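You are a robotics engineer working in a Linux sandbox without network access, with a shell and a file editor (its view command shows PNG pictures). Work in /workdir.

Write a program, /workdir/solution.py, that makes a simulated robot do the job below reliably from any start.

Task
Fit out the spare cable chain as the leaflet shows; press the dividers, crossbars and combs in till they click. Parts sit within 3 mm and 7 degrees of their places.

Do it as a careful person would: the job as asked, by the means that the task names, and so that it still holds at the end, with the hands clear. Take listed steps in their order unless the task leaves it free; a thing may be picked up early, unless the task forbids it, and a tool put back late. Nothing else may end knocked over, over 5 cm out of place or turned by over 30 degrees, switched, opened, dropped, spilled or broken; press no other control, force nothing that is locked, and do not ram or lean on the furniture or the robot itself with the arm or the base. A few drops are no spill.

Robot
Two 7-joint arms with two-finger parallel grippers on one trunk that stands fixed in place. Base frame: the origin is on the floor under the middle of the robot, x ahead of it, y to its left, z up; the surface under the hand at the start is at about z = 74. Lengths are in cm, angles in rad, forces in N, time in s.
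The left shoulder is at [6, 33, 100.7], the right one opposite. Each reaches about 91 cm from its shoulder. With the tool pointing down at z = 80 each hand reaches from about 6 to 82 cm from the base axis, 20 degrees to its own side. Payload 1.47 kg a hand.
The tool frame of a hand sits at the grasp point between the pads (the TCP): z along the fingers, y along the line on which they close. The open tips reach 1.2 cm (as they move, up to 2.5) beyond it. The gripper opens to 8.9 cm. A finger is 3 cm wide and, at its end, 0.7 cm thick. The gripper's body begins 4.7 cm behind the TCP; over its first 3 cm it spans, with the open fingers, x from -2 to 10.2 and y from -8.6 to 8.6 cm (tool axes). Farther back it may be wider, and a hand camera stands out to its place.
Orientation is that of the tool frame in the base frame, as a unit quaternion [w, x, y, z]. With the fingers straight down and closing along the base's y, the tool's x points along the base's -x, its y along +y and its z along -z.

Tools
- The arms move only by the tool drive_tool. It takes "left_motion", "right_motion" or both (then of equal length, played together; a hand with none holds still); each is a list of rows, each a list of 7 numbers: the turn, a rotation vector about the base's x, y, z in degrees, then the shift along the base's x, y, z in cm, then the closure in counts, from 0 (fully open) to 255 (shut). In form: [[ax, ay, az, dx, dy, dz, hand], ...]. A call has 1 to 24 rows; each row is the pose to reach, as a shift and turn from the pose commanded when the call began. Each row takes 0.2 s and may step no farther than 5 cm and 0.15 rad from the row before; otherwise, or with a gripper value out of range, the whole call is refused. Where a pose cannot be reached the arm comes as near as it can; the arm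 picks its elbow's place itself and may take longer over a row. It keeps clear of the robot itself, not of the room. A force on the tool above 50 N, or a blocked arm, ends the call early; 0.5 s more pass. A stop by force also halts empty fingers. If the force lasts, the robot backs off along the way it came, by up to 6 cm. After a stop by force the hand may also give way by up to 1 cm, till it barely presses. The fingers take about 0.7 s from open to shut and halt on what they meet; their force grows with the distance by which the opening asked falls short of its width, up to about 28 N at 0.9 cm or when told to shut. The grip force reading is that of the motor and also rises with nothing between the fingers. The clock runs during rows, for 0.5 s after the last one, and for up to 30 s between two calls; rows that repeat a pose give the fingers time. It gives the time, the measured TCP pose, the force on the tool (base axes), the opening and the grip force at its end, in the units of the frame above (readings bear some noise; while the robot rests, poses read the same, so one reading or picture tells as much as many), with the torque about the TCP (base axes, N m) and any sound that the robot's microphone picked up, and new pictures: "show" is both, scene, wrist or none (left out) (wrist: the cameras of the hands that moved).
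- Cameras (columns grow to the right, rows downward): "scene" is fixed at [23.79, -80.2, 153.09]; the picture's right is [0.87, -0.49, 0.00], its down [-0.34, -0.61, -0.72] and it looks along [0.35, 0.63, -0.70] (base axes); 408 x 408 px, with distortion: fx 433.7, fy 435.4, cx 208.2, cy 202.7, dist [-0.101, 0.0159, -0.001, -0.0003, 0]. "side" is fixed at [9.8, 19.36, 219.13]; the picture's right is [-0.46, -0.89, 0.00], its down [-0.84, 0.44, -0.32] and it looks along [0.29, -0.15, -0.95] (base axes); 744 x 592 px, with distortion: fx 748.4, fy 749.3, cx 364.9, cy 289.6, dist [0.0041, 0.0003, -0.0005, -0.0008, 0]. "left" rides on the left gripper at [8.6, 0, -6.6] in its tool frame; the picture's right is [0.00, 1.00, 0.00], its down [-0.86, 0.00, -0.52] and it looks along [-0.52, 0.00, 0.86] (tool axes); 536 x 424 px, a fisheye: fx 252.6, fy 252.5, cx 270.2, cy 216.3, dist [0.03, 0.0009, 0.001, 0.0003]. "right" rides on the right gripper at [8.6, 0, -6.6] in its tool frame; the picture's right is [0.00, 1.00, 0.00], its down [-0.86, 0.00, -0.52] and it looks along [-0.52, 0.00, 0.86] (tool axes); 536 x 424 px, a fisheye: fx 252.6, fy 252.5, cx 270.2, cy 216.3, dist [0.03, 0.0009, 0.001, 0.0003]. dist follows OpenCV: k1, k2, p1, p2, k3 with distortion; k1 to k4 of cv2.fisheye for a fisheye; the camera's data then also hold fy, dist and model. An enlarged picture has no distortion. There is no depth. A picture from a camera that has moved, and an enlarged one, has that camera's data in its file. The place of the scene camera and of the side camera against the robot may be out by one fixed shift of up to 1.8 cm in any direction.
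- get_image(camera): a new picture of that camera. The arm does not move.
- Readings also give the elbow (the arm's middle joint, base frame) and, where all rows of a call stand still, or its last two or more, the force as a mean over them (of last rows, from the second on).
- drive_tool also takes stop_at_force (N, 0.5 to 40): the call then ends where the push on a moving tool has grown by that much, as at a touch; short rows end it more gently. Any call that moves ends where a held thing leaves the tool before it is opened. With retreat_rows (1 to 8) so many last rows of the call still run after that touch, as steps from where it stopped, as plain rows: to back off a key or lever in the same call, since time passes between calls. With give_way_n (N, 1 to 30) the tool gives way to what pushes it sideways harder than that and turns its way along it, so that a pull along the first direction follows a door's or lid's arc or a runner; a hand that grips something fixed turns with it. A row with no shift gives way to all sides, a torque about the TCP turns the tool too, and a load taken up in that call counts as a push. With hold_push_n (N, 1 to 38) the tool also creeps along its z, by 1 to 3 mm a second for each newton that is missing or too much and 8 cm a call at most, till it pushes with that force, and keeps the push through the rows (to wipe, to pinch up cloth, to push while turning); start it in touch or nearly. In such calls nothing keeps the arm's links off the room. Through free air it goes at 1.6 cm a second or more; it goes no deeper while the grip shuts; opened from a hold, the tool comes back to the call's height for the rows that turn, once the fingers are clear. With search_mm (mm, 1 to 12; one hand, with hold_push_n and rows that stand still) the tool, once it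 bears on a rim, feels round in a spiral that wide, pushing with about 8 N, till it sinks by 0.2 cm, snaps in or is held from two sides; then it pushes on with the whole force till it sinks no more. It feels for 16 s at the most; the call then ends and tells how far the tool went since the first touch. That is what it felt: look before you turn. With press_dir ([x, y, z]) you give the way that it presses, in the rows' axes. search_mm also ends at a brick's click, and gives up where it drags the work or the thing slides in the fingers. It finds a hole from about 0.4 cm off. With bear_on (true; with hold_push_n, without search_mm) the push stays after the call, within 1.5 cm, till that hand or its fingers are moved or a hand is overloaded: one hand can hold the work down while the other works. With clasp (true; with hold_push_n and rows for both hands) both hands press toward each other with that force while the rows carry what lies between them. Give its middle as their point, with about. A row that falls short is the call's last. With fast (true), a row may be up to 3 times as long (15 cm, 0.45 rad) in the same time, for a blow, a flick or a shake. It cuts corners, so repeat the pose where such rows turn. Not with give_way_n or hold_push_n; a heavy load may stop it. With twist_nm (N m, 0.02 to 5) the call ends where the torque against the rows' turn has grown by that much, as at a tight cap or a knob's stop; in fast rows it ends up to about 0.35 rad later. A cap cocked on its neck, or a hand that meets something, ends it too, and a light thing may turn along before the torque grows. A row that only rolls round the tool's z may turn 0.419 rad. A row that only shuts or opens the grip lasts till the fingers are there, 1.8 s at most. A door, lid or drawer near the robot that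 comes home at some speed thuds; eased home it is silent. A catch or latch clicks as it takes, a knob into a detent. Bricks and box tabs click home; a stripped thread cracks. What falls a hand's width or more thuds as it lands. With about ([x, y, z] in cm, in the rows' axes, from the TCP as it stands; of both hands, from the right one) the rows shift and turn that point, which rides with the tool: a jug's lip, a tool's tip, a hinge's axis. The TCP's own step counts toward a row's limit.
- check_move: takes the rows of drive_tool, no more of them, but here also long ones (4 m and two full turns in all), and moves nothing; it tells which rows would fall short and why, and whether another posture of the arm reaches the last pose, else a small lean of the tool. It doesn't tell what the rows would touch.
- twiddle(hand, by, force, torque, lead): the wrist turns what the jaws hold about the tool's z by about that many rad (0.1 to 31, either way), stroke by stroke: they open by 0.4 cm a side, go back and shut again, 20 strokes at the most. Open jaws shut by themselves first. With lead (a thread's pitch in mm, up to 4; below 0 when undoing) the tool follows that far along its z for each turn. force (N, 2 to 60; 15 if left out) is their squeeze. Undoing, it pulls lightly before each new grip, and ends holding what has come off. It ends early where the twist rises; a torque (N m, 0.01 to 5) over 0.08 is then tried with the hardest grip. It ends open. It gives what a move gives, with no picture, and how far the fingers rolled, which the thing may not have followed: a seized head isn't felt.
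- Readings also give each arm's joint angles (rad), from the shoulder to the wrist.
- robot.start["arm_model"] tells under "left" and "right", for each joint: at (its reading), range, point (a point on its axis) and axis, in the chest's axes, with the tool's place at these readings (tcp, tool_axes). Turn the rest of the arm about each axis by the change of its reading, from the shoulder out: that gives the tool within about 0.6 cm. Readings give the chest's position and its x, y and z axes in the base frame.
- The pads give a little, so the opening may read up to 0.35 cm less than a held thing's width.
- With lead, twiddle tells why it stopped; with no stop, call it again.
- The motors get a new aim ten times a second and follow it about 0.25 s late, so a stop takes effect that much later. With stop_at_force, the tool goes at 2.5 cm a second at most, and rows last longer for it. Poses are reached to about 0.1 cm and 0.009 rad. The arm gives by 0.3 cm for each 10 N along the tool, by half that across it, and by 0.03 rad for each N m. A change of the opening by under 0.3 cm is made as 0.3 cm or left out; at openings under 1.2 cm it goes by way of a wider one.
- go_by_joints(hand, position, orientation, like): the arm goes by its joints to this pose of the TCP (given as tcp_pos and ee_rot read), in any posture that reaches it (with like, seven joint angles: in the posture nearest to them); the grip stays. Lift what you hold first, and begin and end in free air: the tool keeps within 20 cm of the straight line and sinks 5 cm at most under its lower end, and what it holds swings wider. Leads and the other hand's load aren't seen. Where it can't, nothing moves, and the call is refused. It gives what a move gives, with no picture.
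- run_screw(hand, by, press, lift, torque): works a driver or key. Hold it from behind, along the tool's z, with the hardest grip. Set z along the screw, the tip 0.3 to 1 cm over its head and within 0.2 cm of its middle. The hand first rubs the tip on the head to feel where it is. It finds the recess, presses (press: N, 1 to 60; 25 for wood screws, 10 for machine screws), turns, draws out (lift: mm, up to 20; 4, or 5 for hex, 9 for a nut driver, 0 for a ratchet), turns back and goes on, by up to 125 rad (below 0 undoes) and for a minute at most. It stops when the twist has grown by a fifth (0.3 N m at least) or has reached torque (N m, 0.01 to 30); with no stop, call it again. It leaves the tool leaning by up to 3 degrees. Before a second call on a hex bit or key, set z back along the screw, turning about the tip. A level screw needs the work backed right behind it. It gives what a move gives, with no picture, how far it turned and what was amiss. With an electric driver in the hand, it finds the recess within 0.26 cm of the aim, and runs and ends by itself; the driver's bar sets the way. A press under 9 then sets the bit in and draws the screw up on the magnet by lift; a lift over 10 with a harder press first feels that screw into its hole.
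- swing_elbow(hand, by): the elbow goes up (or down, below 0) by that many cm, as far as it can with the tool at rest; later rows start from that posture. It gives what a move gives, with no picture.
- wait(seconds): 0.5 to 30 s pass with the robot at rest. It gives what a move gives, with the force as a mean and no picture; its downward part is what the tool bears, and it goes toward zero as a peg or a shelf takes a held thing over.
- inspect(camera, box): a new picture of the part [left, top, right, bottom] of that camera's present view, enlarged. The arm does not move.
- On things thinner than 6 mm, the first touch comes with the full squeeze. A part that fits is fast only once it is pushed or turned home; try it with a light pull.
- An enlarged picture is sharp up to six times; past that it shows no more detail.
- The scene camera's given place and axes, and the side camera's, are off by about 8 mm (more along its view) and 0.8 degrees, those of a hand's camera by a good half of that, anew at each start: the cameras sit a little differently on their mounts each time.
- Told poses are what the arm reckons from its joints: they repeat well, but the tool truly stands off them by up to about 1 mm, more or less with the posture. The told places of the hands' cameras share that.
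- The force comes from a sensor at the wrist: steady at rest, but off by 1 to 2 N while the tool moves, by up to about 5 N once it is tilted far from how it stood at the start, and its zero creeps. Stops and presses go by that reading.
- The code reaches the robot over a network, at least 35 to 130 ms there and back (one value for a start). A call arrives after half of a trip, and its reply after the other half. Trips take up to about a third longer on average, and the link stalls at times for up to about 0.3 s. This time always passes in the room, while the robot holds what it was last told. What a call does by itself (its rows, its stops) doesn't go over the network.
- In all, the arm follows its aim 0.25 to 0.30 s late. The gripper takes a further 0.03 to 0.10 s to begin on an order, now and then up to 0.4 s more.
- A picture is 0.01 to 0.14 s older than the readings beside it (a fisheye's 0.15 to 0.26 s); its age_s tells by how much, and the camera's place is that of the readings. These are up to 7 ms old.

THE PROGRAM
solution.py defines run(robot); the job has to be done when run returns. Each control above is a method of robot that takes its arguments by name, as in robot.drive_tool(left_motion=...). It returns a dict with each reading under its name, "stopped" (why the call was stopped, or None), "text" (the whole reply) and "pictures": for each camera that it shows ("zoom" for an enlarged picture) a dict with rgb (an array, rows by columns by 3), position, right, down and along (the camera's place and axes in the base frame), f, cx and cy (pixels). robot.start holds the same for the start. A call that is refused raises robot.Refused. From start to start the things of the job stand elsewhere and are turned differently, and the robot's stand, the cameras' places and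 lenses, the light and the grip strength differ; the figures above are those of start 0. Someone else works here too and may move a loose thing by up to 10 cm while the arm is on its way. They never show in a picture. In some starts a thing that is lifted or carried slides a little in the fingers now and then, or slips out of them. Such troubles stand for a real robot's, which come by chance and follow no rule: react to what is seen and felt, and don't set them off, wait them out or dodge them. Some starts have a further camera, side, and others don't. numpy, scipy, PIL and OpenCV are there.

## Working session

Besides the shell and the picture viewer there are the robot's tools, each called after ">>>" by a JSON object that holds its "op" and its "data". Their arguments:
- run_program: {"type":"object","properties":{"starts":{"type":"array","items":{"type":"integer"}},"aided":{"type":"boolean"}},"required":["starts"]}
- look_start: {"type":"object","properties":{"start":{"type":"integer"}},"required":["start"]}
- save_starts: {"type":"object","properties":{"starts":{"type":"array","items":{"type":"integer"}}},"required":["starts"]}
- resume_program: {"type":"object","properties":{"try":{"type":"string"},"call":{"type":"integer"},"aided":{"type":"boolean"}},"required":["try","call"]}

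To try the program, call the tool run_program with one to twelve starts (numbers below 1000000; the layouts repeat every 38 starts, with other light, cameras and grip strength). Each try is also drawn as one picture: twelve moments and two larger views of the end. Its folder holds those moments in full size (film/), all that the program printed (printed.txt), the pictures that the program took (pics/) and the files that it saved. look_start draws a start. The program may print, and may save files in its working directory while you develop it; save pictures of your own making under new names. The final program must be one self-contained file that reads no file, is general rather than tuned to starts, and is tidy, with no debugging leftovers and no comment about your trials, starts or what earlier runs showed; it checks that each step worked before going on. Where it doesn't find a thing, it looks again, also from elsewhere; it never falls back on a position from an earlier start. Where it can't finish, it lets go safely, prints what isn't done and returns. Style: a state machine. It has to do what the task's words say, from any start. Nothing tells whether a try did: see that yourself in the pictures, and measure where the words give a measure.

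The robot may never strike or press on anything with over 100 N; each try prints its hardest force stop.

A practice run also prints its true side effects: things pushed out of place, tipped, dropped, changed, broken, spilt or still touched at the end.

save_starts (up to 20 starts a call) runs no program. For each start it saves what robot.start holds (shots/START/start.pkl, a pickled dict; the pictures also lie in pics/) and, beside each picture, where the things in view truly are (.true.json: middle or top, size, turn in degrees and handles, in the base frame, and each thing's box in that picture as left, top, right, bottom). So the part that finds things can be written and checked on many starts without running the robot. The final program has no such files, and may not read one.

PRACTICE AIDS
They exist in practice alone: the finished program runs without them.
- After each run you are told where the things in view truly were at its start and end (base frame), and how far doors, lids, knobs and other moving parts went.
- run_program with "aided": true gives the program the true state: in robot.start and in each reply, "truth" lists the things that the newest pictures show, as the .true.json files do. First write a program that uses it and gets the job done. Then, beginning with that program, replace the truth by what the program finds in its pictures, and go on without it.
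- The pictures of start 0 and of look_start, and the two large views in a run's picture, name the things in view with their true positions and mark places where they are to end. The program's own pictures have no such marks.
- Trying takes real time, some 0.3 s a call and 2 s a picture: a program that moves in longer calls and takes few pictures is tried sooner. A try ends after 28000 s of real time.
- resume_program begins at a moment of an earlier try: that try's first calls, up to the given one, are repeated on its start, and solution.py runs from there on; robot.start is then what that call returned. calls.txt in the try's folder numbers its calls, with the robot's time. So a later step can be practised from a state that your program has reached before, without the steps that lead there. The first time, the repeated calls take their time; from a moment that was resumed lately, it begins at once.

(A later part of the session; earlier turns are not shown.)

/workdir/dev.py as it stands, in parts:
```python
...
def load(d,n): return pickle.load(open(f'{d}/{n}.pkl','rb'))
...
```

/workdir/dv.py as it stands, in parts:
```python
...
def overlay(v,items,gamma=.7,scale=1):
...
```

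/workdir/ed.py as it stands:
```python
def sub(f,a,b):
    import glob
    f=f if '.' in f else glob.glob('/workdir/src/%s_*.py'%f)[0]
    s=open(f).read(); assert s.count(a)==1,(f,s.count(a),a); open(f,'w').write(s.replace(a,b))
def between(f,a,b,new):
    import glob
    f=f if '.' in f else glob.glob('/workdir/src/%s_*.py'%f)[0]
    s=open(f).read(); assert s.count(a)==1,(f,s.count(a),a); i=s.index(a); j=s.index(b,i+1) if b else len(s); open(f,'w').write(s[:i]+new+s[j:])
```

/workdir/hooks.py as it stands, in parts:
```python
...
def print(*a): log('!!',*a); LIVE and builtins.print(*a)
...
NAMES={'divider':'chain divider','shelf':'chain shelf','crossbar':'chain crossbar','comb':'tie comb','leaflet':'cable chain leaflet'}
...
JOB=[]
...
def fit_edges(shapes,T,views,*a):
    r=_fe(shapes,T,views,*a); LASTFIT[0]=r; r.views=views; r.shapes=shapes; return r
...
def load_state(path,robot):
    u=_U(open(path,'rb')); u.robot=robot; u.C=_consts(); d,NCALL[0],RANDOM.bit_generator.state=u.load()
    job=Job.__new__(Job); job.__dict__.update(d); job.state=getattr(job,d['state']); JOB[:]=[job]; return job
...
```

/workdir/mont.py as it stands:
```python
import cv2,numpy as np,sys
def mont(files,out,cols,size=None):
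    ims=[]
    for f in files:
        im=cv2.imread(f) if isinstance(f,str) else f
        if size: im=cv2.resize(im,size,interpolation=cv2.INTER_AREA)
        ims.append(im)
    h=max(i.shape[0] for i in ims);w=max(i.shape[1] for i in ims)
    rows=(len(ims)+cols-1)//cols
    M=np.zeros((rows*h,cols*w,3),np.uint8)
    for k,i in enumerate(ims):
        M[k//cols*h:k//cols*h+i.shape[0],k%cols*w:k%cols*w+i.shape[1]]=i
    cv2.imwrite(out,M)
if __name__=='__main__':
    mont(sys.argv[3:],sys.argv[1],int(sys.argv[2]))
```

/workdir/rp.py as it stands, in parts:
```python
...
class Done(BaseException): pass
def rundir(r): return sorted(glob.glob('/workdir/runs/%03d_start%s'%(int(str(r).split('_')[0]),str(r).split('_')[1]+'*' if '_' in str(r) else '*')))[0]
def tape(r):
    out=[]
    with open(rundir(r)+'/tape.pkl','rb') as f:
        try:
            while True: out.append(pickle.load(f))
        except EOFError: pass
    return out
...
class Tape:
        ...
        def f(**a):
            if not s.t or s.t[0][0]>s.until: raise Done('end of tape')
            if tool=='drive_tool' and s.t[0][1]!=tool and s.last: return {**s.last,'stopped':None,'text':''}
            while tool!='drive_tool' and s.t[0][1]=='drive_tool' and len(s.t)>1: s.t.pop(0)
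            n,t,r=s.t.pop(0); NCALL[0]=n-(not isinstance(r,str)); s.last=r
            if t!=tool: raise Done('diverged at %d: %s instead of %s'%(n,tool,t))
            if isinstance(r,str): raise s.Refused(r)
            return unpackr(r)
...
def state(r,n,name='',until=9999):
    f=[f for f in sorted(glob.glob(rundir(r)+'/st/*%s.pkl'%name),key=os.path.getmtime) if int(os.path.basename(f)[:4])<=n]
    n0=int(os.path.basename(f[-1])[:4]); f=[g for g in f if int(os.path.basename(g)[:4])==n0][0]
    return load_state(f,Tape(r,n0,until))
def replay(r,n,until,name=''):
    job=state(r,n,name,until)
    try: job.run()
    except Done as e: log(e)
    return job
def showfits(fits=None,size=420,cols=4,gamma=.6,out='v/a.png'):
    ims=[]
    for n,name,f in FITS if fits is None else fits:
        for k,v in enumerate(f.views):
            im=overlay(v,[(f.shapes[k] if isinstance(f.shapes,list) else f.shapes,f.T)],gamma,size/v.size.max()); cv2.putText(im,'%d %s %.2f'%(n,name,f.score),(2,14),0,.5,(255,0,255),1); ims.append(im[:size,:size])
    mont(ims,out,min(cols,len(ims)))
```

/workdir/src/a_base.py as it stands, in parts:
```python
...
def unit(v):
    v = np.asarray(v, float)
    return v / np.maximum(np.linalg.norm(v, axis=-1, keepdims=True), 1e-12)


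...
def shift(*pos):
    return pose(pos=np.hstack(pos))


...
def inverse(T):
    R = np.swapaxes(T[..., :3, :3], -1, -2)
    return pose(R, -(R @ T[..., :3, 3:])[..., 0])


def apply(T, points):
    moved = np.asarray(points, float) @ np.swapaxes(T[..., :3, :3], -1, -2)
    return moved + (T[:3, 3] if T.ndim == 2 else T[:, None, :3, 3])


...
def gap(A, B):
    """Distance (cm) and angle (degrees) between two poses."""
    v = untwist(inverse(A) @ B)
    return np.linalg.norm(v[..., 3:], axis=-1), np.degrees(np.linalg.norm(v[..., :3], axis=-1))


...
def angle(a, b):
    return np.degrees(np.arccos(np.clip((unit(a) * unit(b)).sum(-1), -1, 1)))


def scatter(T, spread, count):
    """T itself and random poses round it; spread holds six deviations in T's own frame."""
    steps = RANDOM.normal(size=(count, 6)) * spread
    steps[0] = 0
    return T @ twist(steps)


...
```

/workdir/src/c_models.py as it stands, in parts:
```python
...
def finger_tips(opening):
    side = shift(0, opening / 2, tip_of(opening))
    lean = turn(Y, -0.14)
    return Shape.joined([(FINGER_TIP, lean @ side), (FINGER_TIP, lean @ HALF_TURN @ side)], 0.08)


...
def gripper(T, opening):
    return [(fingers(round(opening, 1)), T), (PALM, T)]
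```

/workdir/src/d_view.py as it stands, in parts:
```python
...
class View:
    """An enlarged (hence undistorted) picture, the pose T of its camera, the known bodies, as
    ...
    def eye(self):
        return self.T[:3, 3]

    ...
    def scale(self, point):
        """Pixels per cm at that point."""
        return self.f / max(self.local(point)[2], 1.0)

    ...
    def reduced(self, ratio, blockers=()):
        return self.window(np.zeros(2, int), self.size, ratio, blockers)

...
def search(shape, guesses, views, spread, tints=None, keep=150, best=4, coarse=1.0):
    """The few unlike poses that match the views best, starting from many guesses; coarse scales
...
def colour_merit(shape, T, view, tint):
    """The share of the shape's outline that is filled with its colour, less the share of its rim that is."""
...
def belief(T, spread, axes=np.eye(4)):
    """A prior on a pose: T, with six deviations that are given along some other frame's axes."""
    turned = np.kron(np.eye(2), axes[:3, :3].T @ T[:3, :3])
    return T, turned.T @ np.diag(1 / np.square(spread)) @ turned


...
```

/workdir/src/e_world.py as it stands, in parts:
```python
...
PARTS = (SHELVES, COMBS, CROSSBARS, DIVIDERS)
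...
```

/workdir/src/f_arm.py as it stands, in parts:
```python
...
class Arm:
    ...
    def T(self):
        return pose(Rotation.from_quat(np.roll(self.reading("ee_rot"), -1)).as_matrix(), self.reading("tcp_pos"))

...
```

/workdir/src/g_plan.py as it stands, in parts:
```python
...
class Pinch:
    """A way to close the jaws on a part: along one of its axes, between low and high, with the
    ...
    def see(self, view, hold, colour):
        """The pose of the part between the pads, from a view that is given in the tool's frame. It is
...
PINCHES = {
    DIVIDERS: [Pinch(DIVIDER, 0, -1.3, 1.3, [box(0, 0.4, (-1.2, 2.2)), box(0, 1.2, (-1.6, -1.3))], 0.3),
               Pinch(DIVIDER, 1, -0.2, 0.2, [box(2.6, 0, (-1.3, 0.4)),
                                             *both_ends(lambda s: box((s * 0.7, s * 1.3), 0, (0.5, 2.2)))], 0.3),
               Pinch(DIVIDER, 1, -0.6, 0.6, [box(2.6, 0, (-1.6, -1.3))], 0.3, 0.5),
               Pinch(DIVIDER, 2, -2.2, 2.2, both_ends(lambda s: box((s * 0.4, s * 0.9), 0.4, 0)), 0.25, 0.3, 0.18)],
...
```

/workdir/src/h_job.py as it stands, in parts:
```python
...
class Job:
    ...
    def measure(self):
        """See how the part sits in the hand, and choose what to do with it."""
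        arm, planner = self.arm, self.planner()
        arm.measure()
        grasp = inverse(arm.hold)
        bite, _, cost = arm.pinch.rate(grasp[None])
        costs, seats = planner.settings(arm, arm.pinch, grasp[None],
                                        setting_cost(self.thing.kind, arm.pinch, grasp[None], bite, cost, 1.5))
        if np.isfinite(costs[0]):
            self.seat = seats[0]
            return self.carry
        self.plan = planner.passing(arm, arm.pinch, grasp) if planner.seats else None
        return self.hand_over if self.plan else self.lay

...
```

```bash
cd /workdir && cat > t9.py <<'E'
exec(open('rp.py').read())
for c,u,n in ((224,226,'measure'),(241,243,'measure'),(308,310,'measure'),(325,327,'measure'),(328,335,'align'),(387,389,'measure')):
    try: replay('022_12',c,u,n)
    except Exception as e: print(e)
showfits([f for f in FITS if f[1]=='see'],size=420,cols=3,gamma=.8)
E
python t9.py 2>&1 | grep see; cat src/d_view.py
```

```text
    see 0.66 n226 d[-0.42  0.07  0.22] r[ 0.3 -1.2 -0.5] hold [-2.8   0.04  2.27] truth-d [0.29 0.16 0.39] tilt 96 (0.2s)
    see 0.65 n65 d[-0.06  0.    0.28] r[-0.1 -3.6  0.1] hold [-0.06  0.    2.25] truth-d [ 0.01 -0.09  0.03] tilt 69 (0.1s)
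    see 0.66 n214 d[-0.45  0.11  0.33] r[-0.3  0.1 -0.3] hold [-2.21  0.03  2.93] truth-d [0.06 0.26 0.3 ] tilt 97 (0.1s)
    see 0.59 n74 d[ 0.01 -0.    0.  ] r[ 0.   0.1 -0.1] hold [ 0.01 -0.    2.37] truth-d [ 0.   -0.3  -0.07] tilt 55 (0.1s)
    see 0.64 n109 d[-0.03  0.    0.56] r[-0.  -6.8  0.2] hold [-0.03  0.    2.93] truth-d [-0.03 -0.14  0.45] tilt 1 (0.1s)
    see 0.54 n105 d[ 0.41  0.   -0.59] r[-0.2 -4.   0.6] hold [0.42 0.01 1.42] truth-d [-0.09 -0.36 -0.52] tilt 5 (0.1s)


# ---------------------------------------------------------------------------
# Pictures, and finding a shape's pose in them
# ---------------------------------------------------------------------------
EDGE_BINS = 12
COLOURS = {     # tests on log(red / green), log(blue / green) and green, each against the table's
    "blue": lambda r, b, g: (b > 0.4) & (b > -0.75 * r),
    "orange": lambda r, b, g: r > 0.43,
    "yellow": lambda r, b, g: (b < -0.7) & (r < 0.35),
    "wood": lambda r, b, g: (r > 0.13) & (r < 0.36) & (b < -0.19) & (b > -0.55),
    "grey": lambda r, b, g: (b - r > 0.05) & (b - r < 0.22) & (g > 0.36) & (g < 0.92),
    "black": lambda r, b, g: (g < 0.36) & (np.abs(b - r) < 0.3),
}


def sample(image, pixels):
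    pixels = pixels.astype(np.float32)
    return cv2.remap(image, pixels[..., 0], pixels[..., 1], cv2.INTER_LINEAR, borderMode=cv2.BORDER_REPLICATE)


def table_colour(pictures):
    pixels = np.vstack([rgb[::8, ::8].reshape(-1, 3) for rgb in pictures]).astype(float)
    bright = pixels[pixels[:, 1] >= np.median(pixels[:, 1])]
    clear = bright[bright.max(1) <= max(250, np.percentile(bright.max(1), 10))]
    return np.median(clear / clear[:, 1:2], axis=0) * np.median(bright[:, 1])


class View:
    """An enlarged (hence undistorted) picture, the pose T of its camera, the known bodies, as
    (shape, pose) pairs, that hide parts of it, and the colour that the table has in it."""

    def __init__(self, rgb, f, centre, T, blockers=(), white=None):
        self.rgb, self.f, self.centre, self.T = rgb, f, np.array(centre, float), T
        self.blockers, self.white = list(blockers), white
        self.size = np.array(rgb.shape[1::-1])

    @property
    def eye(self):
        return self.T[:3, 3]

    def local(self, points):
        return (points - self.eye) @ self.T[:3, :3]

    def project(self, points):
        p = self.local(points)
        return self.f * p[..., :2] / np.maximum(p[..., 2:], 1e-3) + self.centre

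    def scale(self, point):
        """Pixels per cm at that point."""
        return self.f / max(self.local(point)[2], 1.0)

    def on_plane(self, pixels, height):
        xy = (np.asarray(pixels, float) - self.centre) / self.f
        rays = np.concatenate([xy, np.ones_like(xy[..., :1])], -1) @ self.T[:3, :3].T
        return self.eye + rays * (height - self.eye[2]) / np.minimum(rays[..., 2:], -1e-3)

    def holds(self, pixels, border=3):
        return ((pixels > border) & (pixels < self.size - 1 - border)).all(-1)

    def cut(self, point, radius, scale, blockers=()):
        """The part of the view round a point, at no more than scale pixels per cm, with further blockers."""
        middle, half = self.project(point), radius * self.scale(point)
        low, high = (np.clip(middle + s * half, 0, self.size).astype(int) for s in (-1, 1))
        ratio = min(1.0, scale / self.scale(point))
        if (high - low).min() * ratio < 12:
            return None
        return self.window(low, high, ratio, blockers)

    def window(self, low, high, ratio, blockers=()):
        rgb = self.rgb[low[1]:high[1], low[0]:high[0]]
        if ratio < 1:
            rgb = cv2.resize(rgb, None, fx=ratio, fy=ratio, interpolation=cv2.INTER_AREA)
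        return View(rgb, self.f * ratio, (self.centre - low + 0.5) * ratio - 0.5, self.T,
                    [*self.blockers, *blockers], self.white)

    def reduced(self, ratio, blockers=()):
        return self.window(np.zeros(2, int), self.size, ratio, blockers)

    @cached_property
    def hues(self):
        rgb = cv2.GaussianBlur(self.rgb.astype(np.float32), (0, 0), 1.0) / self.white.astype(np.float32)
        red, green, blue = np.moveaxis(np.log(rgb + 0.02), 2, 0)
        return red - green, blue - green, rgb[..., 1]

    def tint(self, colour):
        """Where the picture has that colour."""
        return COLOURS[colour](*self.hues).astype(np.float32)

    @cached_property
    def tone(self):
        return np.sqrt(self.rgb.astype(np.float32) + 4)

    @cached_property
    def nearness(self):
        """For each pixel one over the depth of the nearest blocker."""
        canvas = np.zeros(self.size[::-1], np.float32)
        for shape, T in self.blockers:
            T = inverse(self.T) @ T
            for corners, faces in zip(shape.solids, shape.faces):
                p = corners @ T[:3, :3].T + T[:3, 3]
                if p[:, 2].min() < 0.5:
                    continue
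                pixels = self.f * p[:, :2] / p[:, 2:] + self.centre
                if (pixels.max(0) < 0).any() or (pixels.min(0) > self.size).any():
                    continue
                normals = faces[:, :3] @ T[:3, :3].T
                offsets = faces[:, 3] - normals @ T[:3, 3]
                n = -normals[offsets > 1e-3] / offsets[offsets > 1e-3, None]
                paint(canvas, pixels, np.c_[n[:, :2] / self.f, n[:, 2] - n[:, :2] @ self.centre / self.f])
        return canvas

    def shows(self, points, slack=0.2):
        """Which points lie in the picture with no blocker in front of them."""
        pixels = self.project(points)
        u, v = np.moveaxis(np.clip(pixels + 0.5, 0, self.size - 1).astype(int), -1, 0)
        return self.holds(pixels) & (self.nearness[v, u] * (self.local(points)[..., 2] - slack) < 1)

    @cached_property
    def edge_maps(self):
        """For each direction of the normal, the distance (pixels) to the nearest such edge."""
        smooth = cv2.GaussianBlur(self.tone, (0, 0), 0.8)
        gx, gy = (cv2.Sobel(smooth, cv2.CV_32F, *order, scale=1 / 8) for order in ((1, 0), (0, 1)))
        xx, yy, xy = (gx * gx).sum(2), (gy * gy).sum(2), (gx * gy).sum(2)
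        size, normal = np.sqrt(xx + yy), np.arctan2(2 * xy, xx - yy) / 2
        limit = 1000 * max(0.12, 3 * np.percentile(size, 30))
        dx, dy = ((1000 * size * f(normal)).astype(np.int16) for f in (np.cos, np.sin))
        edge = cv2.Canny(dx, dy, 0.7 * limit, 1.3 * limit, L2gradient=True) > 0
        maps = []
        for k in range(EDGE_BINS):
            like = np.cos(2 * (normal - np.pi * k / EDGE_BINS)) > np.cos(2 * np.radians(20))
            maps.append(cv2.distanceTransform((~(edge & like)).astype(np.uint8), cv2.DIST_L2, 3))
        return np.minimum(maps, 200)


def edge_jacobian(f, R, points, local, normals):
    """How edge points (body frame; local: camera frame) move along their image normals as the
    body, turned by R against the camera, twists in its own frame."""
    depth = local[..., 2:]
    g = np.concatenate([normals, -(normals * local[..., :2]).sum(-1, keepdims=True) / depth], -1)
    g = (g * (f / depth)) @ R
    return np.concatenate([np.cross(points, g), g], -1)


def match(shape, poses, views, tolerance, tints, spread=None):
    """The merit of each of many poses: how well the shape's edges meet the pictures' edges, to
    within tolerance (cm), and how well it covers its colour. With spread, also the poses after
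    one step toward these edges."""
    edges, faces = shape.aspects
    merit, H, g = 0, 0, 0
    for view, tint in zip(views, tints):
        T = (inverse(view.T) @ poses).astype(np.float32)
        R, Rt, t = T[:, :3, :3], T[:, :3, :3].transpose(0, 2, 1), T[:, None, :3, 3]
        aspect = (-(t @ R)[:, 0] @ SIGHTS.T.astype(np.float32)).argmax(1)
        width, height = map(int, view.size)

        def cells(u, v):
            return np.clip(v, 0, height - 1).astype(np.int32) * width + np.clip(u, 0, width - 1).astype(np.int32)

        def place(points):
            local = points @ Rt + t
            u, v = (float(view.f) * local[..., k] / local[..., 2] + float(view.centre[k] + 0.5) for k in (0, 1))
            shown = (u > 1) & (v > 1) & (u < width - 1) & (v < height - 1)
            return local, u, v, shown & (view.nearness.take(cells(u, v)) * (local[..., 2] - 0.3) < 1)

        points = edges[aspect, :, 0]
        local, u, v, shown = place(points)
        along = edges[aspect, :, 1] @ Rt
        line = along[..., :2] * local[..., 2:] - local[..., :2] * along[..., 2:]
        normal = np.arctan2(-line[..., 0], line[..., 1])
        layer = np.round(normal * (EDGE_BINS / np.pi)).astype(np.int32) % EDGE_BINS * (width * height)
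        miss = view.edge_maps.take(layer + cells(u, v))
        reach = np.maximum(tolerance * float(view.f) / t[..., 2], 1.2)
        hit = 1 / (1 + (miss / reach) ** 2)
        merit = merit + np.where(shown, hit, 0.45).mean(1)
        if tint is not None:
            _, fu, fv, open_to_view = place(faces[aspect])
            merit = merit + 0.5 * (np.where(open_to_view, tint.take(cells(fu, fv)), 0.6).mean(1) - 1)
        if spread is not None:
            nu, nv = np.cos(normal), np.sin(normal)
            ahead, behind = (view.edge_maps.take(layer + cells(u + s * nu, v + s * nv)) for s in (1, -1))
            J = edge_jacobian(float(view.f), R, points, local, np.stack([nu, nv], -1))
            weighted = (J * (shown * hit ** 2 / reach ** 2)[..., None]).transpose(0, 2, 1)
            H, g = H + weighted @ J, g + weighted @ (miss * np.clip((behind - ahead) / 2, -1, 1))[..., None]
    if spread is None:
        return merit / len(views)
    step = np.linalg.solve(H + np.diag(0.5 / np.square(spread)), g)[..., 0]
    return merit / len(views), poses @ twist(1.3 * step)


def search(shape, guesses, views, spread, tints=None, keep=150, best=4, coarse=1.0):
    """The few unlike poses that match the views best, starting from many guesses; coarse scales
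    the tolerances."""
    tints = tints or [None] * len(views)
    if len(guesses) > keep:
        merit = np.concatenate([match(shape, guesses[k:k + 1000], views, 0.25 * coarse, tints)
                                for k in range(0, len(guesses), 1000)])
        guesses = guesses[np.argsort(-merit)[:keep]]
    for k, tolerance in enumerate((0.3, 0.3, 0.25, 0.2, 0.15, 0.15, 0.1, 0.1, 0.07, 0.07)):
        merit, guesses = match(shape, guesses, views, tolerance * coarse, tints, spread)
        if k in (4, 7):
            guesses = guesses[np.argsort(-merit)[:max(12, len(guesses) // 2)]]
    found = []
    for T in guesses[np.argsort(-match(shape, guesses, views, 0.06 * coarse, tints))]:
        if len(found) < best and all(apart(shape, T, other) > 0.2 * coarse for other in found):
            found.append(T)
    return found


def apart(shape, A, B):
    """How far the corners of a part lie apart in two poses, or in poses that look alike."""
    return np.linalg.norm(apply(A, shape.corners) - apply(B @ shape.alike, shape.corners), axis=2).max(1).min()


def colour_merit(shape, T, view, tint):
    """The share of the shape's outline that is filled with its colour, less the share of its rim that is."""
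    inside = np.zeros(view.size[::-1], np.uint8)
    for corners in shape.solids:
        pixels = np.clip(view.project(apply(T, corners)), -1e4, 1e4)
        cv2.fillConvexPoly(inside, cv2.convexHull(np.round(pixels * 16).astype(np.int32)), 1, shift=4)
    free = view.nearness * (view.local(T[:3, 3])[2] - 0.6) < 1
    core = cv2.erode(inside, np.ones((3, 3), np.uint8)) > 0
    rim = cv2.dilate(inside, np.ones((9, 9), np.uint8)) > cv2.dilate(inside, np.ones((3, 3), np.uint8))
    filled, spilt = (tint[part & free].sum() / max((part & free).sum(), 20) for part in (core, rim))
    return filled - spilt


def belief(T, spread, axes=np.eye(4)):
    """A prior on a pose: T, with six deviations that are given along some other frame's axes."""
    turned = np.kron(np.eye(2), axes[:3, :3].T @ T[:3, :3])
    return T, turned.T @ np.diag(1 / np.square(spread)) @ turned


def find_edges(view, pixels, normals, reach):
    """For each pixel the offset, along its normal, of the likeliest edge, and its strength."""
    step = max(0.5, reach / 12)
    along = np.arange(-np.ceil((reach + 3) / step), np.ceil((reach + 3) / step) + 1) * step
    tangents = normals[:, ::-1] * [1, -1]
    line = pixels[:, None] + normals[:, None] * along[:, None]
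    profile = sum(sample(view.tone, line + tangents[:, None] * s) for s in (-1.6, 0, 1.6)) / 3
    sigma = max(0.9, 0.8 * step)
    slope = np.linalg.norm(ndimage.gaussian_filter1d(profile, sigma / step, axis=1, order=1), axis=2)
    slope *= sigma / step
    left, mid, right = slope[:, :-2], slope[:, 1:-1], slope[:, 2:]
    near = np.exp(-0.5 * (along[1:-1] / (0.6 * reach)) ** 2) * (np.abs(along[1:-1]) <= reach)
    merit = (mid > left) * (mid >= right) * near * mid / (mid + 0.4)
    k, rows = merit.argmax(1), np.arange(len(pixels))
    left, mid, right = left[rows, k], mid[rows, k], right[rows, k]
    offset = along[k + 1] + step * 0.5 * (left - right) / np.minimum(left - 2 * mid + right, -1e-6)
    found = merit[rows, k] > 0
    return np.where(found, offset, 0), np.where(found, mid, 0)


def edge_samples(shape, T, view, limit=400):
    """Edge points (body frame) that the view should show, their image normals, and which are outlines."""
    def choose(points):
        shown = np.flatnonzero(view.shows(apply(T, points)))
        return shown[evenly(len(shown), limit)]

    points, tangents, _, outline = shape.seen_edges(apply(inverse(T), view.eye), choose)
    line = view.project(apply(T, points + 0.01 * tangents)) - view.project(apply(T, points))
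    return points, unit(line)[:, ::-1] * [1, -1], outline


def best_shift(shape, T, views, spread, step):
    """T, shifted within about twice the spread (base axes) to where its edges meet most of the views' edges."""
    grid = np.stack(np.meshgrid(*[step * np.arange(-n, n + 1) for n in np.round(2 * np.array(spread) / step)]), -1)
    grid = grid.reshape(-1, 1, 3)
    merit, total = np.zeros(len(grid)), 20
    for view in views:
        points, normals, _ = edge_samples(shape, T, view, 200)
        if len(points):
            layer = np.round(np.arctan2(normals[:, 1], normals[:, 0]) * EDGE_BINS / np.pi).astype(int) % EDGE_BINS
            points = apply(T, points)
            u, v = np.moveaxis(np.clip(view.project(points + grid) + 0.5, 0, view.size - 1).astype(int), -1, 0)
            reach = max(1.0, 0.6 * step * view.scale(points.mean(0)))
            merit += (1 / (1 + (view.edge_maps[layer, v, u] / reach) ** 2)).sum(1)
            total += len(points)
    return shift(grid[np.argmax(merit / total - 0.01 * ((grid[:, 0] / spread) ** 2).sum(1)), 0]) @ T


class Fit:
    """A body's pose T, the share of its edges that the pictures confirm, and the number of edge points seen."""

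    def __init__(self, T, score, count, information):
        self.T, self.score, self.count, self.information = T, score, count, information


def fit_edges(shapes, T, views, reaches, prior, play=0.0):
    """Refine a pose on the views. shapes: the body, or one for each view; reaches: search widths
    (cm) of the rounds; prior: a belief; play: how far (cm) each view may sit off its place."""
    shapes = shapes if isinstance(shapes, list) else [shapes] * len(views)
    centre, firmness = prior
    n = 6 + 2 * len(views)
    slide = np.zeros((len(views), 2))
    for k, reach in enumerate(reaches):
        if k < 2:
            samples = [edge_samples(shape, T, view) for shape, view in zip(shapes, views)]
        seen = []
        for view, (points, normals, outline), moved in zip(views, samples, slide):
            if len(points) < 8:
                seen.append(None)
                continue
            scale = view.scale(apply(T, points).mean(0))
            pixels = view.project(apply(T, points)) + moved
            width = max(2.0, reach * scale)
            offset, strength = find_edges(view, pixels, normals, width)
            seen.append((pixels + normals * offset[:, None], strength, scale, width))
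        for _ in range(3):
            H, g = np.zeros((n, n)), np.zeros(n)
            good = total = 0
            for j, (view, (points, normals, outline), data) in enumerate(zip(views, samples, seen)):
                own = slice(6 + 2 * j, 8 + 2 * j)
                stiffness = 1 / (play * data[2] + 1e-3) ** 2 if data else 1.0
                H[own, own] += stiffness * np.eye(2)
                g[own] -= stiffness * slide[j]
                if not data:
                    continue
                target, strength, scale, width = data
                world, worth = apply(T, points), np.where(outline, 1, 0.4)
                miss = ((target - view.project(world) - slide[j]) * normals).sum(1)
                J = np.zeros((len(miss), n))
                J[:, :6] = edge_jacobian(view.f, view.T[:3, :3].T @ T[:3, :3], points, view.local(world), normals)
                J[:, own] = normals
                sigma = 0.3 * width
                w = worth * (strength / (strength + 0.25) / (1 + (miss / sigma) ** 2) / (2 * sigma)) ** 2
                w *= min(1.0, 60 / worth.sum())
                H += J.T @ (J * w[:, None])
                g += J.T @ (w * miss)
                hit = np.exp(-0.5 * (miss / max(0.8, 0.03 * scale)) ** 2) * np.minimum(strength / 0.15, 1)
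                good, total = good + hit @ worth, total + worth.sum()
            information = H[:6, :6] - H[:6, 6:] @ np.linalg.solve(H[6:, 6:], H[6:, :6])
            H[:6, :6] += firmness
            g[:6] -= firmness @ untwist(inverse(centre) @ T)
            step = np.linalg.solve(H, g)
            T = T @ twist(step[:6])
            slide += step[6:].reshape(-1, 2)
    return Fit(T, good / max(total, 30), total, information)


def calibrate(views, openings):
    """The true mount of a hand's camera, from views of its fingers at several openings, or None."""
    shapes = [finger_tips(opening) for opening in openings]
    grid = np.stack(np.meshgrid(*[np.arange(-1.5, 1.51, 0.12)] * 3), -1).reshape(-1, 3)
    contrast = np.zeros(len(grid))
    for view, shape in zip(views, shapes):
        points, _, across, outline = shape.seen_edges(view.eye)
        rim = np.flatnonzero(outline & (points[:, 2] > -1))
        grey = view.rgb.mean(2)
        dark = cv2.GaussianBlur((grey < 0.45 * np.percentile(grey, 85)).astype(np.float32), (0, 0), 4)
        for k in rim[evenly(len(rim), 40)]:
            inside, outside = (sample(dark, view.project(points[k] + s * across[k] + grid[None])) for s in (-0.1, 0.1))
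            contrast += (inside - outside)[0]
    fit = fit_edges(shapes, shift(grid[contrast.argmax()]), views, (0.15, 0.1, 0.06, 0.04, 0.03, 0.02, 0.02),
                    belief(np.eye(4), [0.03] * 3 + [2.0] * 3))
    return inverse(fit.T) @ MOUNT if fit.score > 0.4 else None
```

View /workdir/v/a.png

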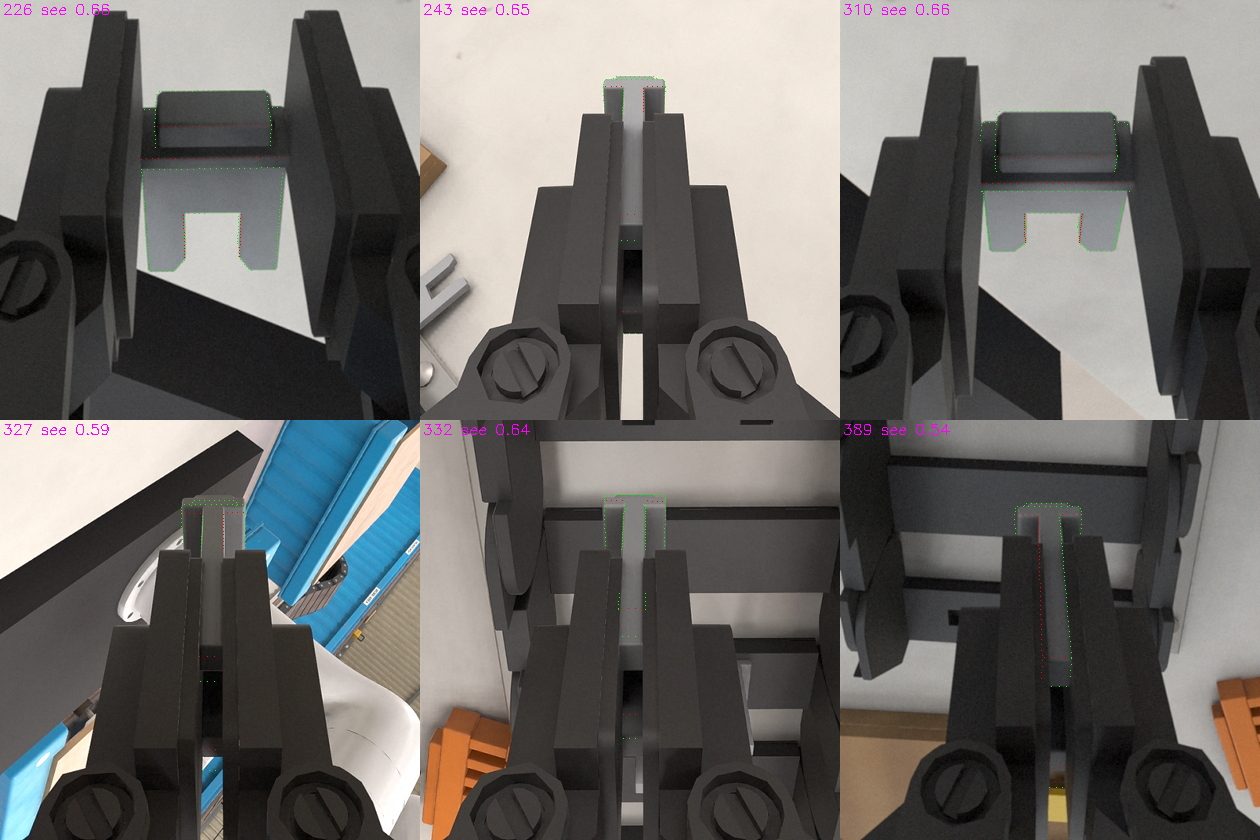

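```bash
cd /workdir && cat > mksee.py <<'E'
exec(open('rp.py').read())
import contextlib
log=lambda *a:None
def collect(run):
    out=[]; T=tape(run); d=rundir(run)
    global tape
    files=sorted(glob.glob(d+'/st/*.pkl'),key=os.path.getmtime)
    def rec(self,view,hold,colour):
        job=JOB[0]; arm=[a for a in job.arms if a.load and a.pinch is self][0]
        tr=[u for u in job.link.readings.get('truth') or [] if u['name']==NAMES[arm.load.kind.name]]
        u=min(tr,key=lambda u:np.linalg.norm(u['centre']-(arm.T@hold)[:3,3])) if tr else None
        out.append(dict(run=run,call=NCALL[0],state=job.state.__name__,kind=arm.load.kind.name,pinch=PINCHES[arm.load.kind].index(self),rgb=cv2.imencode('.png',view.rgb)[1],f=view.f,centre=view.centre,T=view.T,white=view.white,hold=hold,tool=arm.T,truth=u,thing=id(0),opening=arm.opening))
        raise Done('got')
    Pinch.see=rec
    for f in files:
        n,name=os.path.basename(f)[:-4].split('_',1); n=int(n)
        if name in('measure','align','hand_over'):
            R=Tape.__new__(Tape); R.t=[e for e in T if n<e[0]<n+30]; R.until=n+30; R.last=None
            job=load_state(f,R)
            try: job.state()
            except (Done,Setback) as e: pass
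    return out
exec("def collect(run):"+open('mksee.py').read().split("def collect(run):")[1].split("exec(\"def")[0].replace("    global tape\n","")) if 0 else None
E
sed -i '/global tape/d; /^exec("def/d' mksee.py; cat >> mksee.py <<'E'
for run in sys.argv[1:]:
    o=collect(run); pickle.dump(o,open(f'see/{run}.pkl','wb')); builtins.print(run,len(o))
E
mkdir -p see; sed -i "s|'\*' if '_' in str(r)|'' if '_' in str(r)|" rp.py; grep -n "def rundir" rp.py; python mksee.py 020_13 021_2 021_10 022_19 022_4 022_7 022_12 022_24 2>&1 | tail
```

```text
5:def rundir(r): return sorted(glob.glob('/workdir/runs/%03d_start%s'%(int(str(r).split('_')[0]),str(r).split('_')[1]+'' if '_' in str(r) else '*')))[0]
020_13 44
021_2 44
021_10 47
022_19 44
022_4 31
022_7 44
022_12 63
022_24 13
```

```bash
cd /workdir && cat > tsee.py <<'E'
exec(open('dv.py').read())
K={k.name:k for k in PARTS}
D=[d for f in sorted(glob.glob('see/*.pkl')) for d in pickle.load(open(f,'rb'))]
def mk(d):
    k=K[d['kind']]; p=PINCHES[k][d['pinch']]
    return k,p,View(cv2.imdecode(d['rgb'],1),d['f'],d['centre'],d['T'],gripper(np.eye(4),p.width-.1),d['white'])
def true(d): return apply(inverse(d['tool']),np.array(d['truth']['centre'],float))
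if __name__=='__main__':
  for kind in sys.argv[1:]:
    for pi in range(4):
        R=[]
        for d in D:
            if d['kind']!=kind or d['pinch']!=pi or not d['truth']: continue
            k,p,v=mk(d); f=p.see(v,d['hold'],k.colour); t=true(d)
            dt=lambda T:np.abs(angle((d['tool']@T@k.shape.alike)[:,:3,2],Z)-d['truth']['tilt']).min()
            e0,e1=(t-d['hold'][:3,3])[[0,2]],(t-f.T[:3,3])[[0,2]]
            R.append([*e0,*e1,dt(d['hold']),dt(f.T),f.score])
            if max(np.linalg.norm(e0),np.linalg.norm(e1))>.3 or max(R[-1][4:6])>4: print('  ',d['run'],d['call'],d['state'],np.round(R[-1],2))
        if R: R=np.array(R); print(kind,pi,len(R),'mean',R.mean(0).round(2),'sd',R.std(0).round(2))
E
python tsee.py divider shelf crossbar comb
```

```text
   021_10 242 hand_over [-0.01  0.    0.27 -0.28  0.45  0.05  0.65]
   021_10 301 hand_over [ 0.01  0.3   0.2  -0.17  1.5   0.19  0.66]
   022_12 93 measure [ 0.04  0.   -0.15 -0.22  1.3  12.55  0.55]
   022_12 226 measure [-0.05 -0.13  0.36 -0.34  1.24  0.09  0.67]
   022_12 229 hand_over [ 0.4  -0.35  0.4  -0.35  0.42  0.92  0.73]
   022_12 310 measure [-0.24 -0.01  0.21 -0.33  0.35  0.52  0.66]
   022_12 313 hand_over [ 0.21 -0.28  0.21 -0.27  0.52  0.66  0.7 ]
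   022_19 190 measure [-0.05  0.34  0.13 -0.06  2.92  0.01  0.72]
   022_4 301 hand_over [ 0.04 -0.04  0.31 -0.19  1.32  0.99  0.77]
divider 0 71 mean [ 0.01 -0.    0.04 -0.05  0.58  0.93  0.75] sd [0.09 0.11 0.11 0.11 0.48 1.53 0.07]
   021_10 320 align [-0.15  0.18  0.34  0.18  0.37 19.02  0.55]
   022_12 243 measure [-0.05  0.33  0.05  0.02  0.71  2.06  0.7 ]
   022_12 332 align [ 0.11  0.11  0.15 -0.46  0.74  6.03  0.64]
   022_12 389 measure [ 0.05 -0.06 -0.4   0.57  0.19  1.37  0.54]
   022_12 394 align [-0.45  0.48 -0.44  0.48  2.87  2.85  0.67]
   022_12 406 measure [-0.4   0.48 -0.4   0.48  2.51  2.65  0.61]
   022_12 411 align [-0.47  0.43 -0.57  0.6   2.62  1.88  0.59]
   022_12 454 measure [-0.01 -0.08 -0.35  0.42  0.63  2.9   0.53]
   022_12 459 align [-0.34  0.25 -0.34  0.25  7.84  7.43  0.58]
   022_12 495 measure [-0.03 -0.06 -0.35  0.5   0.64  1.67  0.53]
   022_12 500 align [-0.36  0.47 -0.43  0.49  1.95  0.07  0.64]
   022_12 535 measure [-0.   -0.23 -0.46  0.48  0.31  2.97  0.54]
   022_12 540 align [-0.45  0.55 -0.45  0.55  3.74  3.64  0.7 ]
   022_12 553 measure [-0.46  0.5  -0.46  0.5   0.99  1.39  0.66]
   022_12 558 align [-0.42  0.52 -0.41  0.45  2.68  3.69  0.59]
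   022_12 569 measure [-0.46  0.51 -0.48  0.54  9.52  9.48  0.61]
   022_12 595 measure [ 0.04 -0.06 -0.4   0.54  0.68  3.74  0.55]
   022_12 600 align [-0.4   0.49 -0.4   0.49  3.82  3.91  0.66]
   022_19 212 align [-0.18  0.25 -0.17  0.26  0.24  0.09  0.69]
   022_19 394 measure [-0.   -0.05 -0.06 -0.27  0.5   4.24  0.69]
   022_19 399 align [-0.23 -0.08 -0.21 -0.03  5.77  4.19  0.68]
   022_19 489 align [ 0.09  0.34 -0.15  0.08  1.55  2.56  0.64]
   022_4 315 measure [ 0.04  0.29 -0.13  0.13  0.94 10.65  0.6 ]
   022_4 320 align [-0.33  0.16 -0.33  0.16  6.89  6.95  0.74]
divider 1 77 mean [-0.05  0.09 -0.09  0.11  0.99  1.66  0.68] sd [0.17 0.18 0.19 0.22 1.77 2.92 0.07]
   021_2 139 measure [ 0.15 -0.42  0.12  0.06  5.03  4.51  0.56]
   022_19 138 measure [ 0.23 -0.28  0.1  -0.08  0.94  0.59  0.77]
divider 3 5 mean [ 0.11 -0.14  0.13 -0.1   1.59  1.33  0.71] sd [0.08 0.19 0.07 0.09 1.75 1.66 0.08]
   021_10 360 hand_over [-0.3   0.27 -0.02 -0.01  0.08  0.03  0.86]
shelf 0 28 mean [ 0.    0.03 -0.    0.01  0.65  0.6   0.85] sd [0.1  0.1  0.1  0.1  0.39 0.39 0.06]
   022_19 551 align [ 0.19  0.4   0.03 -0.01  0.51  1.17  0.76]
shelf 1 29 mean [ 0.04 -0.03  0.04 -0.04  0.52  0.55  0.85] sd [0.07 0.13 0.06 0.07 0.29 0.4  0.06]
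crossbar 0 76 mean [ 0.03 -0.04  0.04 -0.05  0.3   0.36  0.82] sd [0.08 0.08 0.07 0.06 0.24 0.28 0.06]
comb 0 24 mean [-0.01  0.01 -0.03  0.02  0.34  0.29  0.84] sd [0.08 0.07 0.06 0.07 0.29 0.27 0.06]
comb 1 14 mean [ 0.04 -0.03  0.03 -0.01  0.49  0.36  0.85] sd [0.06 0.07 0.06 0.06 0.32 0.27 0.08]
comb 2 6 mean [ 0.02 -0.06  0.07 -0.07  0.35  0.26  0.86] sd [0.03 0.12 0.03 0.06 0.28 0.14 0.02]
```

```bash
cd /workdir && python - <<'E'
exec(open('ed.py').read())
between('g','        free = np.r_[self.axis, 1 - self.axis]','    @cached_property\n    def grasps','''        free = np.r_[self.axis, 1 - self.axis] * ([0.1] * 3 + [0.2] * 3)
        small = view.reduced(min(1.0, 35 / view.scale(hold[:3, 3])))
        tint, fine = small.tint(colour), view.tint(colour)
        sight = unit(hold[:3, 3] - view.eye)
        fits = []
        for spread in (0.0, 1.0, 4.0):
            guesses = [shift(0, 0, sag) @ hold for sag in (0, 0.2, 0.4)]
            if spread:
                guesses = search(self.shape, scatter(hold, spread * free, 2500), [small], free + 0.004, [tint], 120, 6, 0.6)
            for guess in guesses:
                fit = fit_edges(self.shape, guess, [view], np.geomspace(0.15, 0.03, 5),
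                                belief(guess, 0.004 + free * (0.4 if spread else 0.12)), 0.008)
                length, degrees = gap(hold, fit.T)
                fit.score = 0.8 * fit.score + 0.2 * colour_merit(self.shape, fit.T, view, fine)
                fit.doubt = PAR[0] * bool(spread) + min(PAR[1] * length + PAR[2] * degrees + PAR[3] * abs((fit.T - hold)[:3, 3] @ sight), PAR[4])
                fits.append(fit)
            if max(fit.score for fit in fits) > 0.8 - 0.2 * spread:
                break
        ALL[:] = fits
        return max(fits, key=lambda fit: fit.score - fit.doubt)

''')
E
cat > tsee2.py <<'E'
__name__='x'; exec(open('tsee.py').read()); PAR=[0]*5; ALL=[]
out=[]; prev=None
for d in D:
    if not d['truth']: continue
    k,p,v=mk(d); t=true(d)
    if d['kind']=='divider' and np.linalg.norm((t-d['hold'][:3,3])[[0,2]])>.38 and d['run']=='022_12': continue
    p.see(v,d['hold'],k.colour); h=d['hold']; s=unit(h[:3,3]-v.eye)
    dt=lambda T:np.abs(angle((d['tool']@T@k.shape.alike)[:,:3,2],Z)-d['truth']['tilt']).min()
    out.append((d['run'],d['call'],d['kind'],d['pinch'],np.array([[f.score,i>2,*gap(h,f.T),abs((f.T-h)[:3,3]@s),*(t-f.T[:3,3])[[0,2]],dt(f.T)] for i,f in enumerate(ALL)])))
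pickle.dump(out,open('see.out','wb'))
E
python tsee2.py; cat > tsee3.py <<'E'
import pickle,numpy as np,itertools
np.set_printoptions(precision=2,suppress=True,linewidth=200)
O=pickle.load(open('see.out','rb'))
def ev(P,show=0):
    E=[]
    for r,c,k,p,A in O:
        a=A[np.argmax(A[:,0]-P[0]*A[:,1]-np.minimum(P[1]*A[:,2]+P[2]*A[:,3]+P[3]*A[:,4],P[4]))]
        e=np.hypot(a[5],a[6]); E.append(e**2+(a[7]*.035)**2)
        if show and (e>.28 or a[7]>4): print(r,c,k,p,a)
    return np.mean(E)**.5
res=sorted((ev(P),P) for P in itertools.product((0,.03,.06),(0,.05,.15),(0,.003,.008),(0,.15,.3,.5),(.15,.25,.4)))
for r in res[:8]+res[-1:]: print(r)
ev(res[0][1],1)
E
python tsee3.py
```

```text
(np.float64(0.12864315628486414), (0.03, 0.05, 0.008, 0.5, 0.4))
(np.float64(0.1296908490939139), (0.06, 0.15, 0.003, 0.5, 0.25))
(np.float64(0.1296908490939139), (0.06, 0.15, 0.003, 0.5, 0.4))
(np.float64(0.13024422777630912), (0, 0.15, 0.008, 0.5, 0.4))
(np.float64(0.13027887948563427), (0.06, 0.05, 0.008, 0.5, 0.25))
(np.float64(0.13027887948563427), (0.06, 0.05, 0.008, 0.5, 0.4))
(np.float64(0.13038548492615903), (0.06, 0.15, 0.008, 0.5, 0.4))
(np.float64(0.1305085795633353), (0.06, 0.15, 0.008, 0.5, 0.25))
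(np.float64(0.18259602963016888), (0, 0, 0, 0, 0.4))
021_2 139 divider 3 [ 0.54  0.    0.01  0.18  0.    0.15 -0.42  5.15]
022_12 226 divider 0 [ 0.74  1.    0.48  1.32  0.47  0.37 -0.35  0.05]
022_12 243 divider 1 [ 0.58  0.    0.02  0.38  0.   -0.06  0.32  1.07]
022_12 313 divider 0 [ 0.7   0.    0.02  0.43  0.    0.21 -0.27  0.66]
022_19 212 divider 1 [ 0.69  0.    0.01  0.15  0.   -0.17  0.26  0.09]
022_19 399 divider 1 [ 0.68  0.    0.01  0.43  0.   -0.23 -0.08  5.98]
022_19 999 comb 0 [ 0.85  0.    0.22  0.18  0.15  0.21 -0.19  1.17]
022_4 298 divider 0 [ 0.75  1.    0.24  1.05  0.22  0.22 -0.21  0.68]
022_4 320 divider 1 [ 0.74  0.    0.    0.16  0.   -0.33  0.16  6.95]
```

```bash
cd /workdir && cat > t9.py <<'E'
__name__='x'; exec(open('tsee.py').read())
ims=[]
for d in D:
    if (d['run'],d['call']) in (('022_12',226),('022_4',298)):
        k,p,v=mk(d); print(d['opening'],d['T'][:3,3],d['hold'][:3,3],true(d))
        f=fit_edges(finger_tips(d['opening']),np.eye(4),[View(v.rgb,v.f,v.centre,v.T)],(.1,.06,.04,.03),belief(np.eye(4),[.001]*3+[1]*3)); print(f.score,f.T[:3,3])
        im=overlay(View(v.rgb,v.f,v.centre,v.T),[(finger_tips(d['opening']),np.eye(4))],.5,1); im2=overlay(v,[(k.shape,d['hold'])],.5,1)
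        m=(im2!=overlay(v,[],.5,1)).any(2); im[m]=im2[m]; ims.append(cv2.resize(im,(700,700)))
mont(ims,'v/a.png',2)
E
python t9.py
```

```text
2.59 [ 8.422 -0.359 -6.46 ] [-2.374 -0.033  2.052] [-2.421  0.046  1.926]
0.7477124723452329 [-0.025  0.017  0.034]
2.59 [ 8.562 -0.167 -6.137] [-2.113  0.037  1.934] [-2.09  -0.006  1.83 ]
0.8529808523238425 [-0.172  0.008  0.13 ]
```

View /workdir/v/a.png

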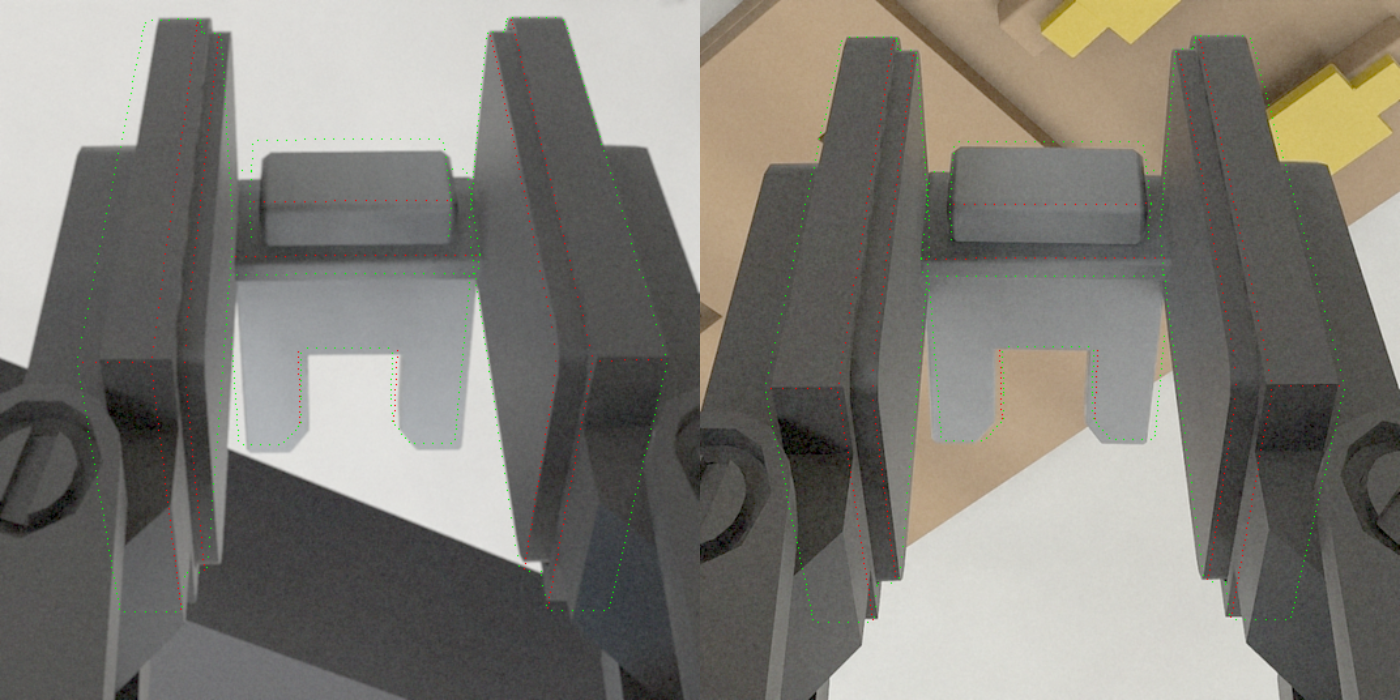

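```bash
cd /workdir && python - <<'E'
exec(open('ed.py').read())
sub('g','belief(guess, 0.004 + free * (0.4 if spread else 0.12)), 0.008)','belief(guess, play + free * (0.4 if spread else 0.12)), 0.008)')
sub('g','''        small = view.reduced(min(1.0, 35''','''        play = 0.004 + 0.04 * np.r_[0, 0, 0, self.axis]
        small = view.reduced(min(1.0, 35''')
sub('g','[small], free + 0.004, [tint]','[small], free + play, [tint]')
E
python tsee2.py; python tsee3.py
```

```text
(np.float64(0.12766483869821665), (0.06, 0.15, 0.008, 0.15, 0.25))
(np.float64(0.12766483869821665), (0.06, 0.15, 0.008, 0.15, 0.4))
(np.float64(0.12791289334401898), (0.06, 0.15, 0.008, 0.3, 0.25))
(np.float64(0.12791289334401898), (0.06, 0.15, 0.008, 0.3, 0.4))
(np.float64(0.12844919720002432), (0.06, 0.15, 0.008, 0.5, 0.25))
(np.float64(0.12844919720002432), (0.06, 0.15, 0.008, 0.5, 0.4))
(np.float64(0.12877835458870823), (0.06, 0.15, 0.008, 0.5, 0.15))
(np.float64(0.1289330953110657), (0.03, 0.05, 0.008, 0.5, 0.25))
(np.float64(0.16778389455445517), (0, 0, 0, 0, 0.4))
021_2 139 divider 3 [ 0.54  0.    0.01  0.19  0.    0.15 -0.42  5.15]
022_12 226 divider 0 [ 0.75  1.    0.33  0.51  0.3   0.24 -0.24  0.85]
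022_12 790 shelf 0 [ 0.85  1.    0.33  0.75  0.32  0.22 -0.22  1.01]
022_12 932 crossbar 0 [ 0.92  0.    0.2   0.22  0.15  0.16 -0.23  0.2 ]
022_19 138 divider 3 [ 0.75  0.    0.04  0.2   0.01  0.24 -0.26  0.79]
022_19 212 divider 1 [ 0.69  0.    0.01  0.16  0.   -0.17  0.26  0.09]
022_19 399 divider 1 [ 0.67  0.    0.01  0.43  0.   -0.23 -0.08  5.98]
022_4 320 divider 1 [ 0.72  0.    0.01  0.08  0.   -0.33  0.16  6.96]
```

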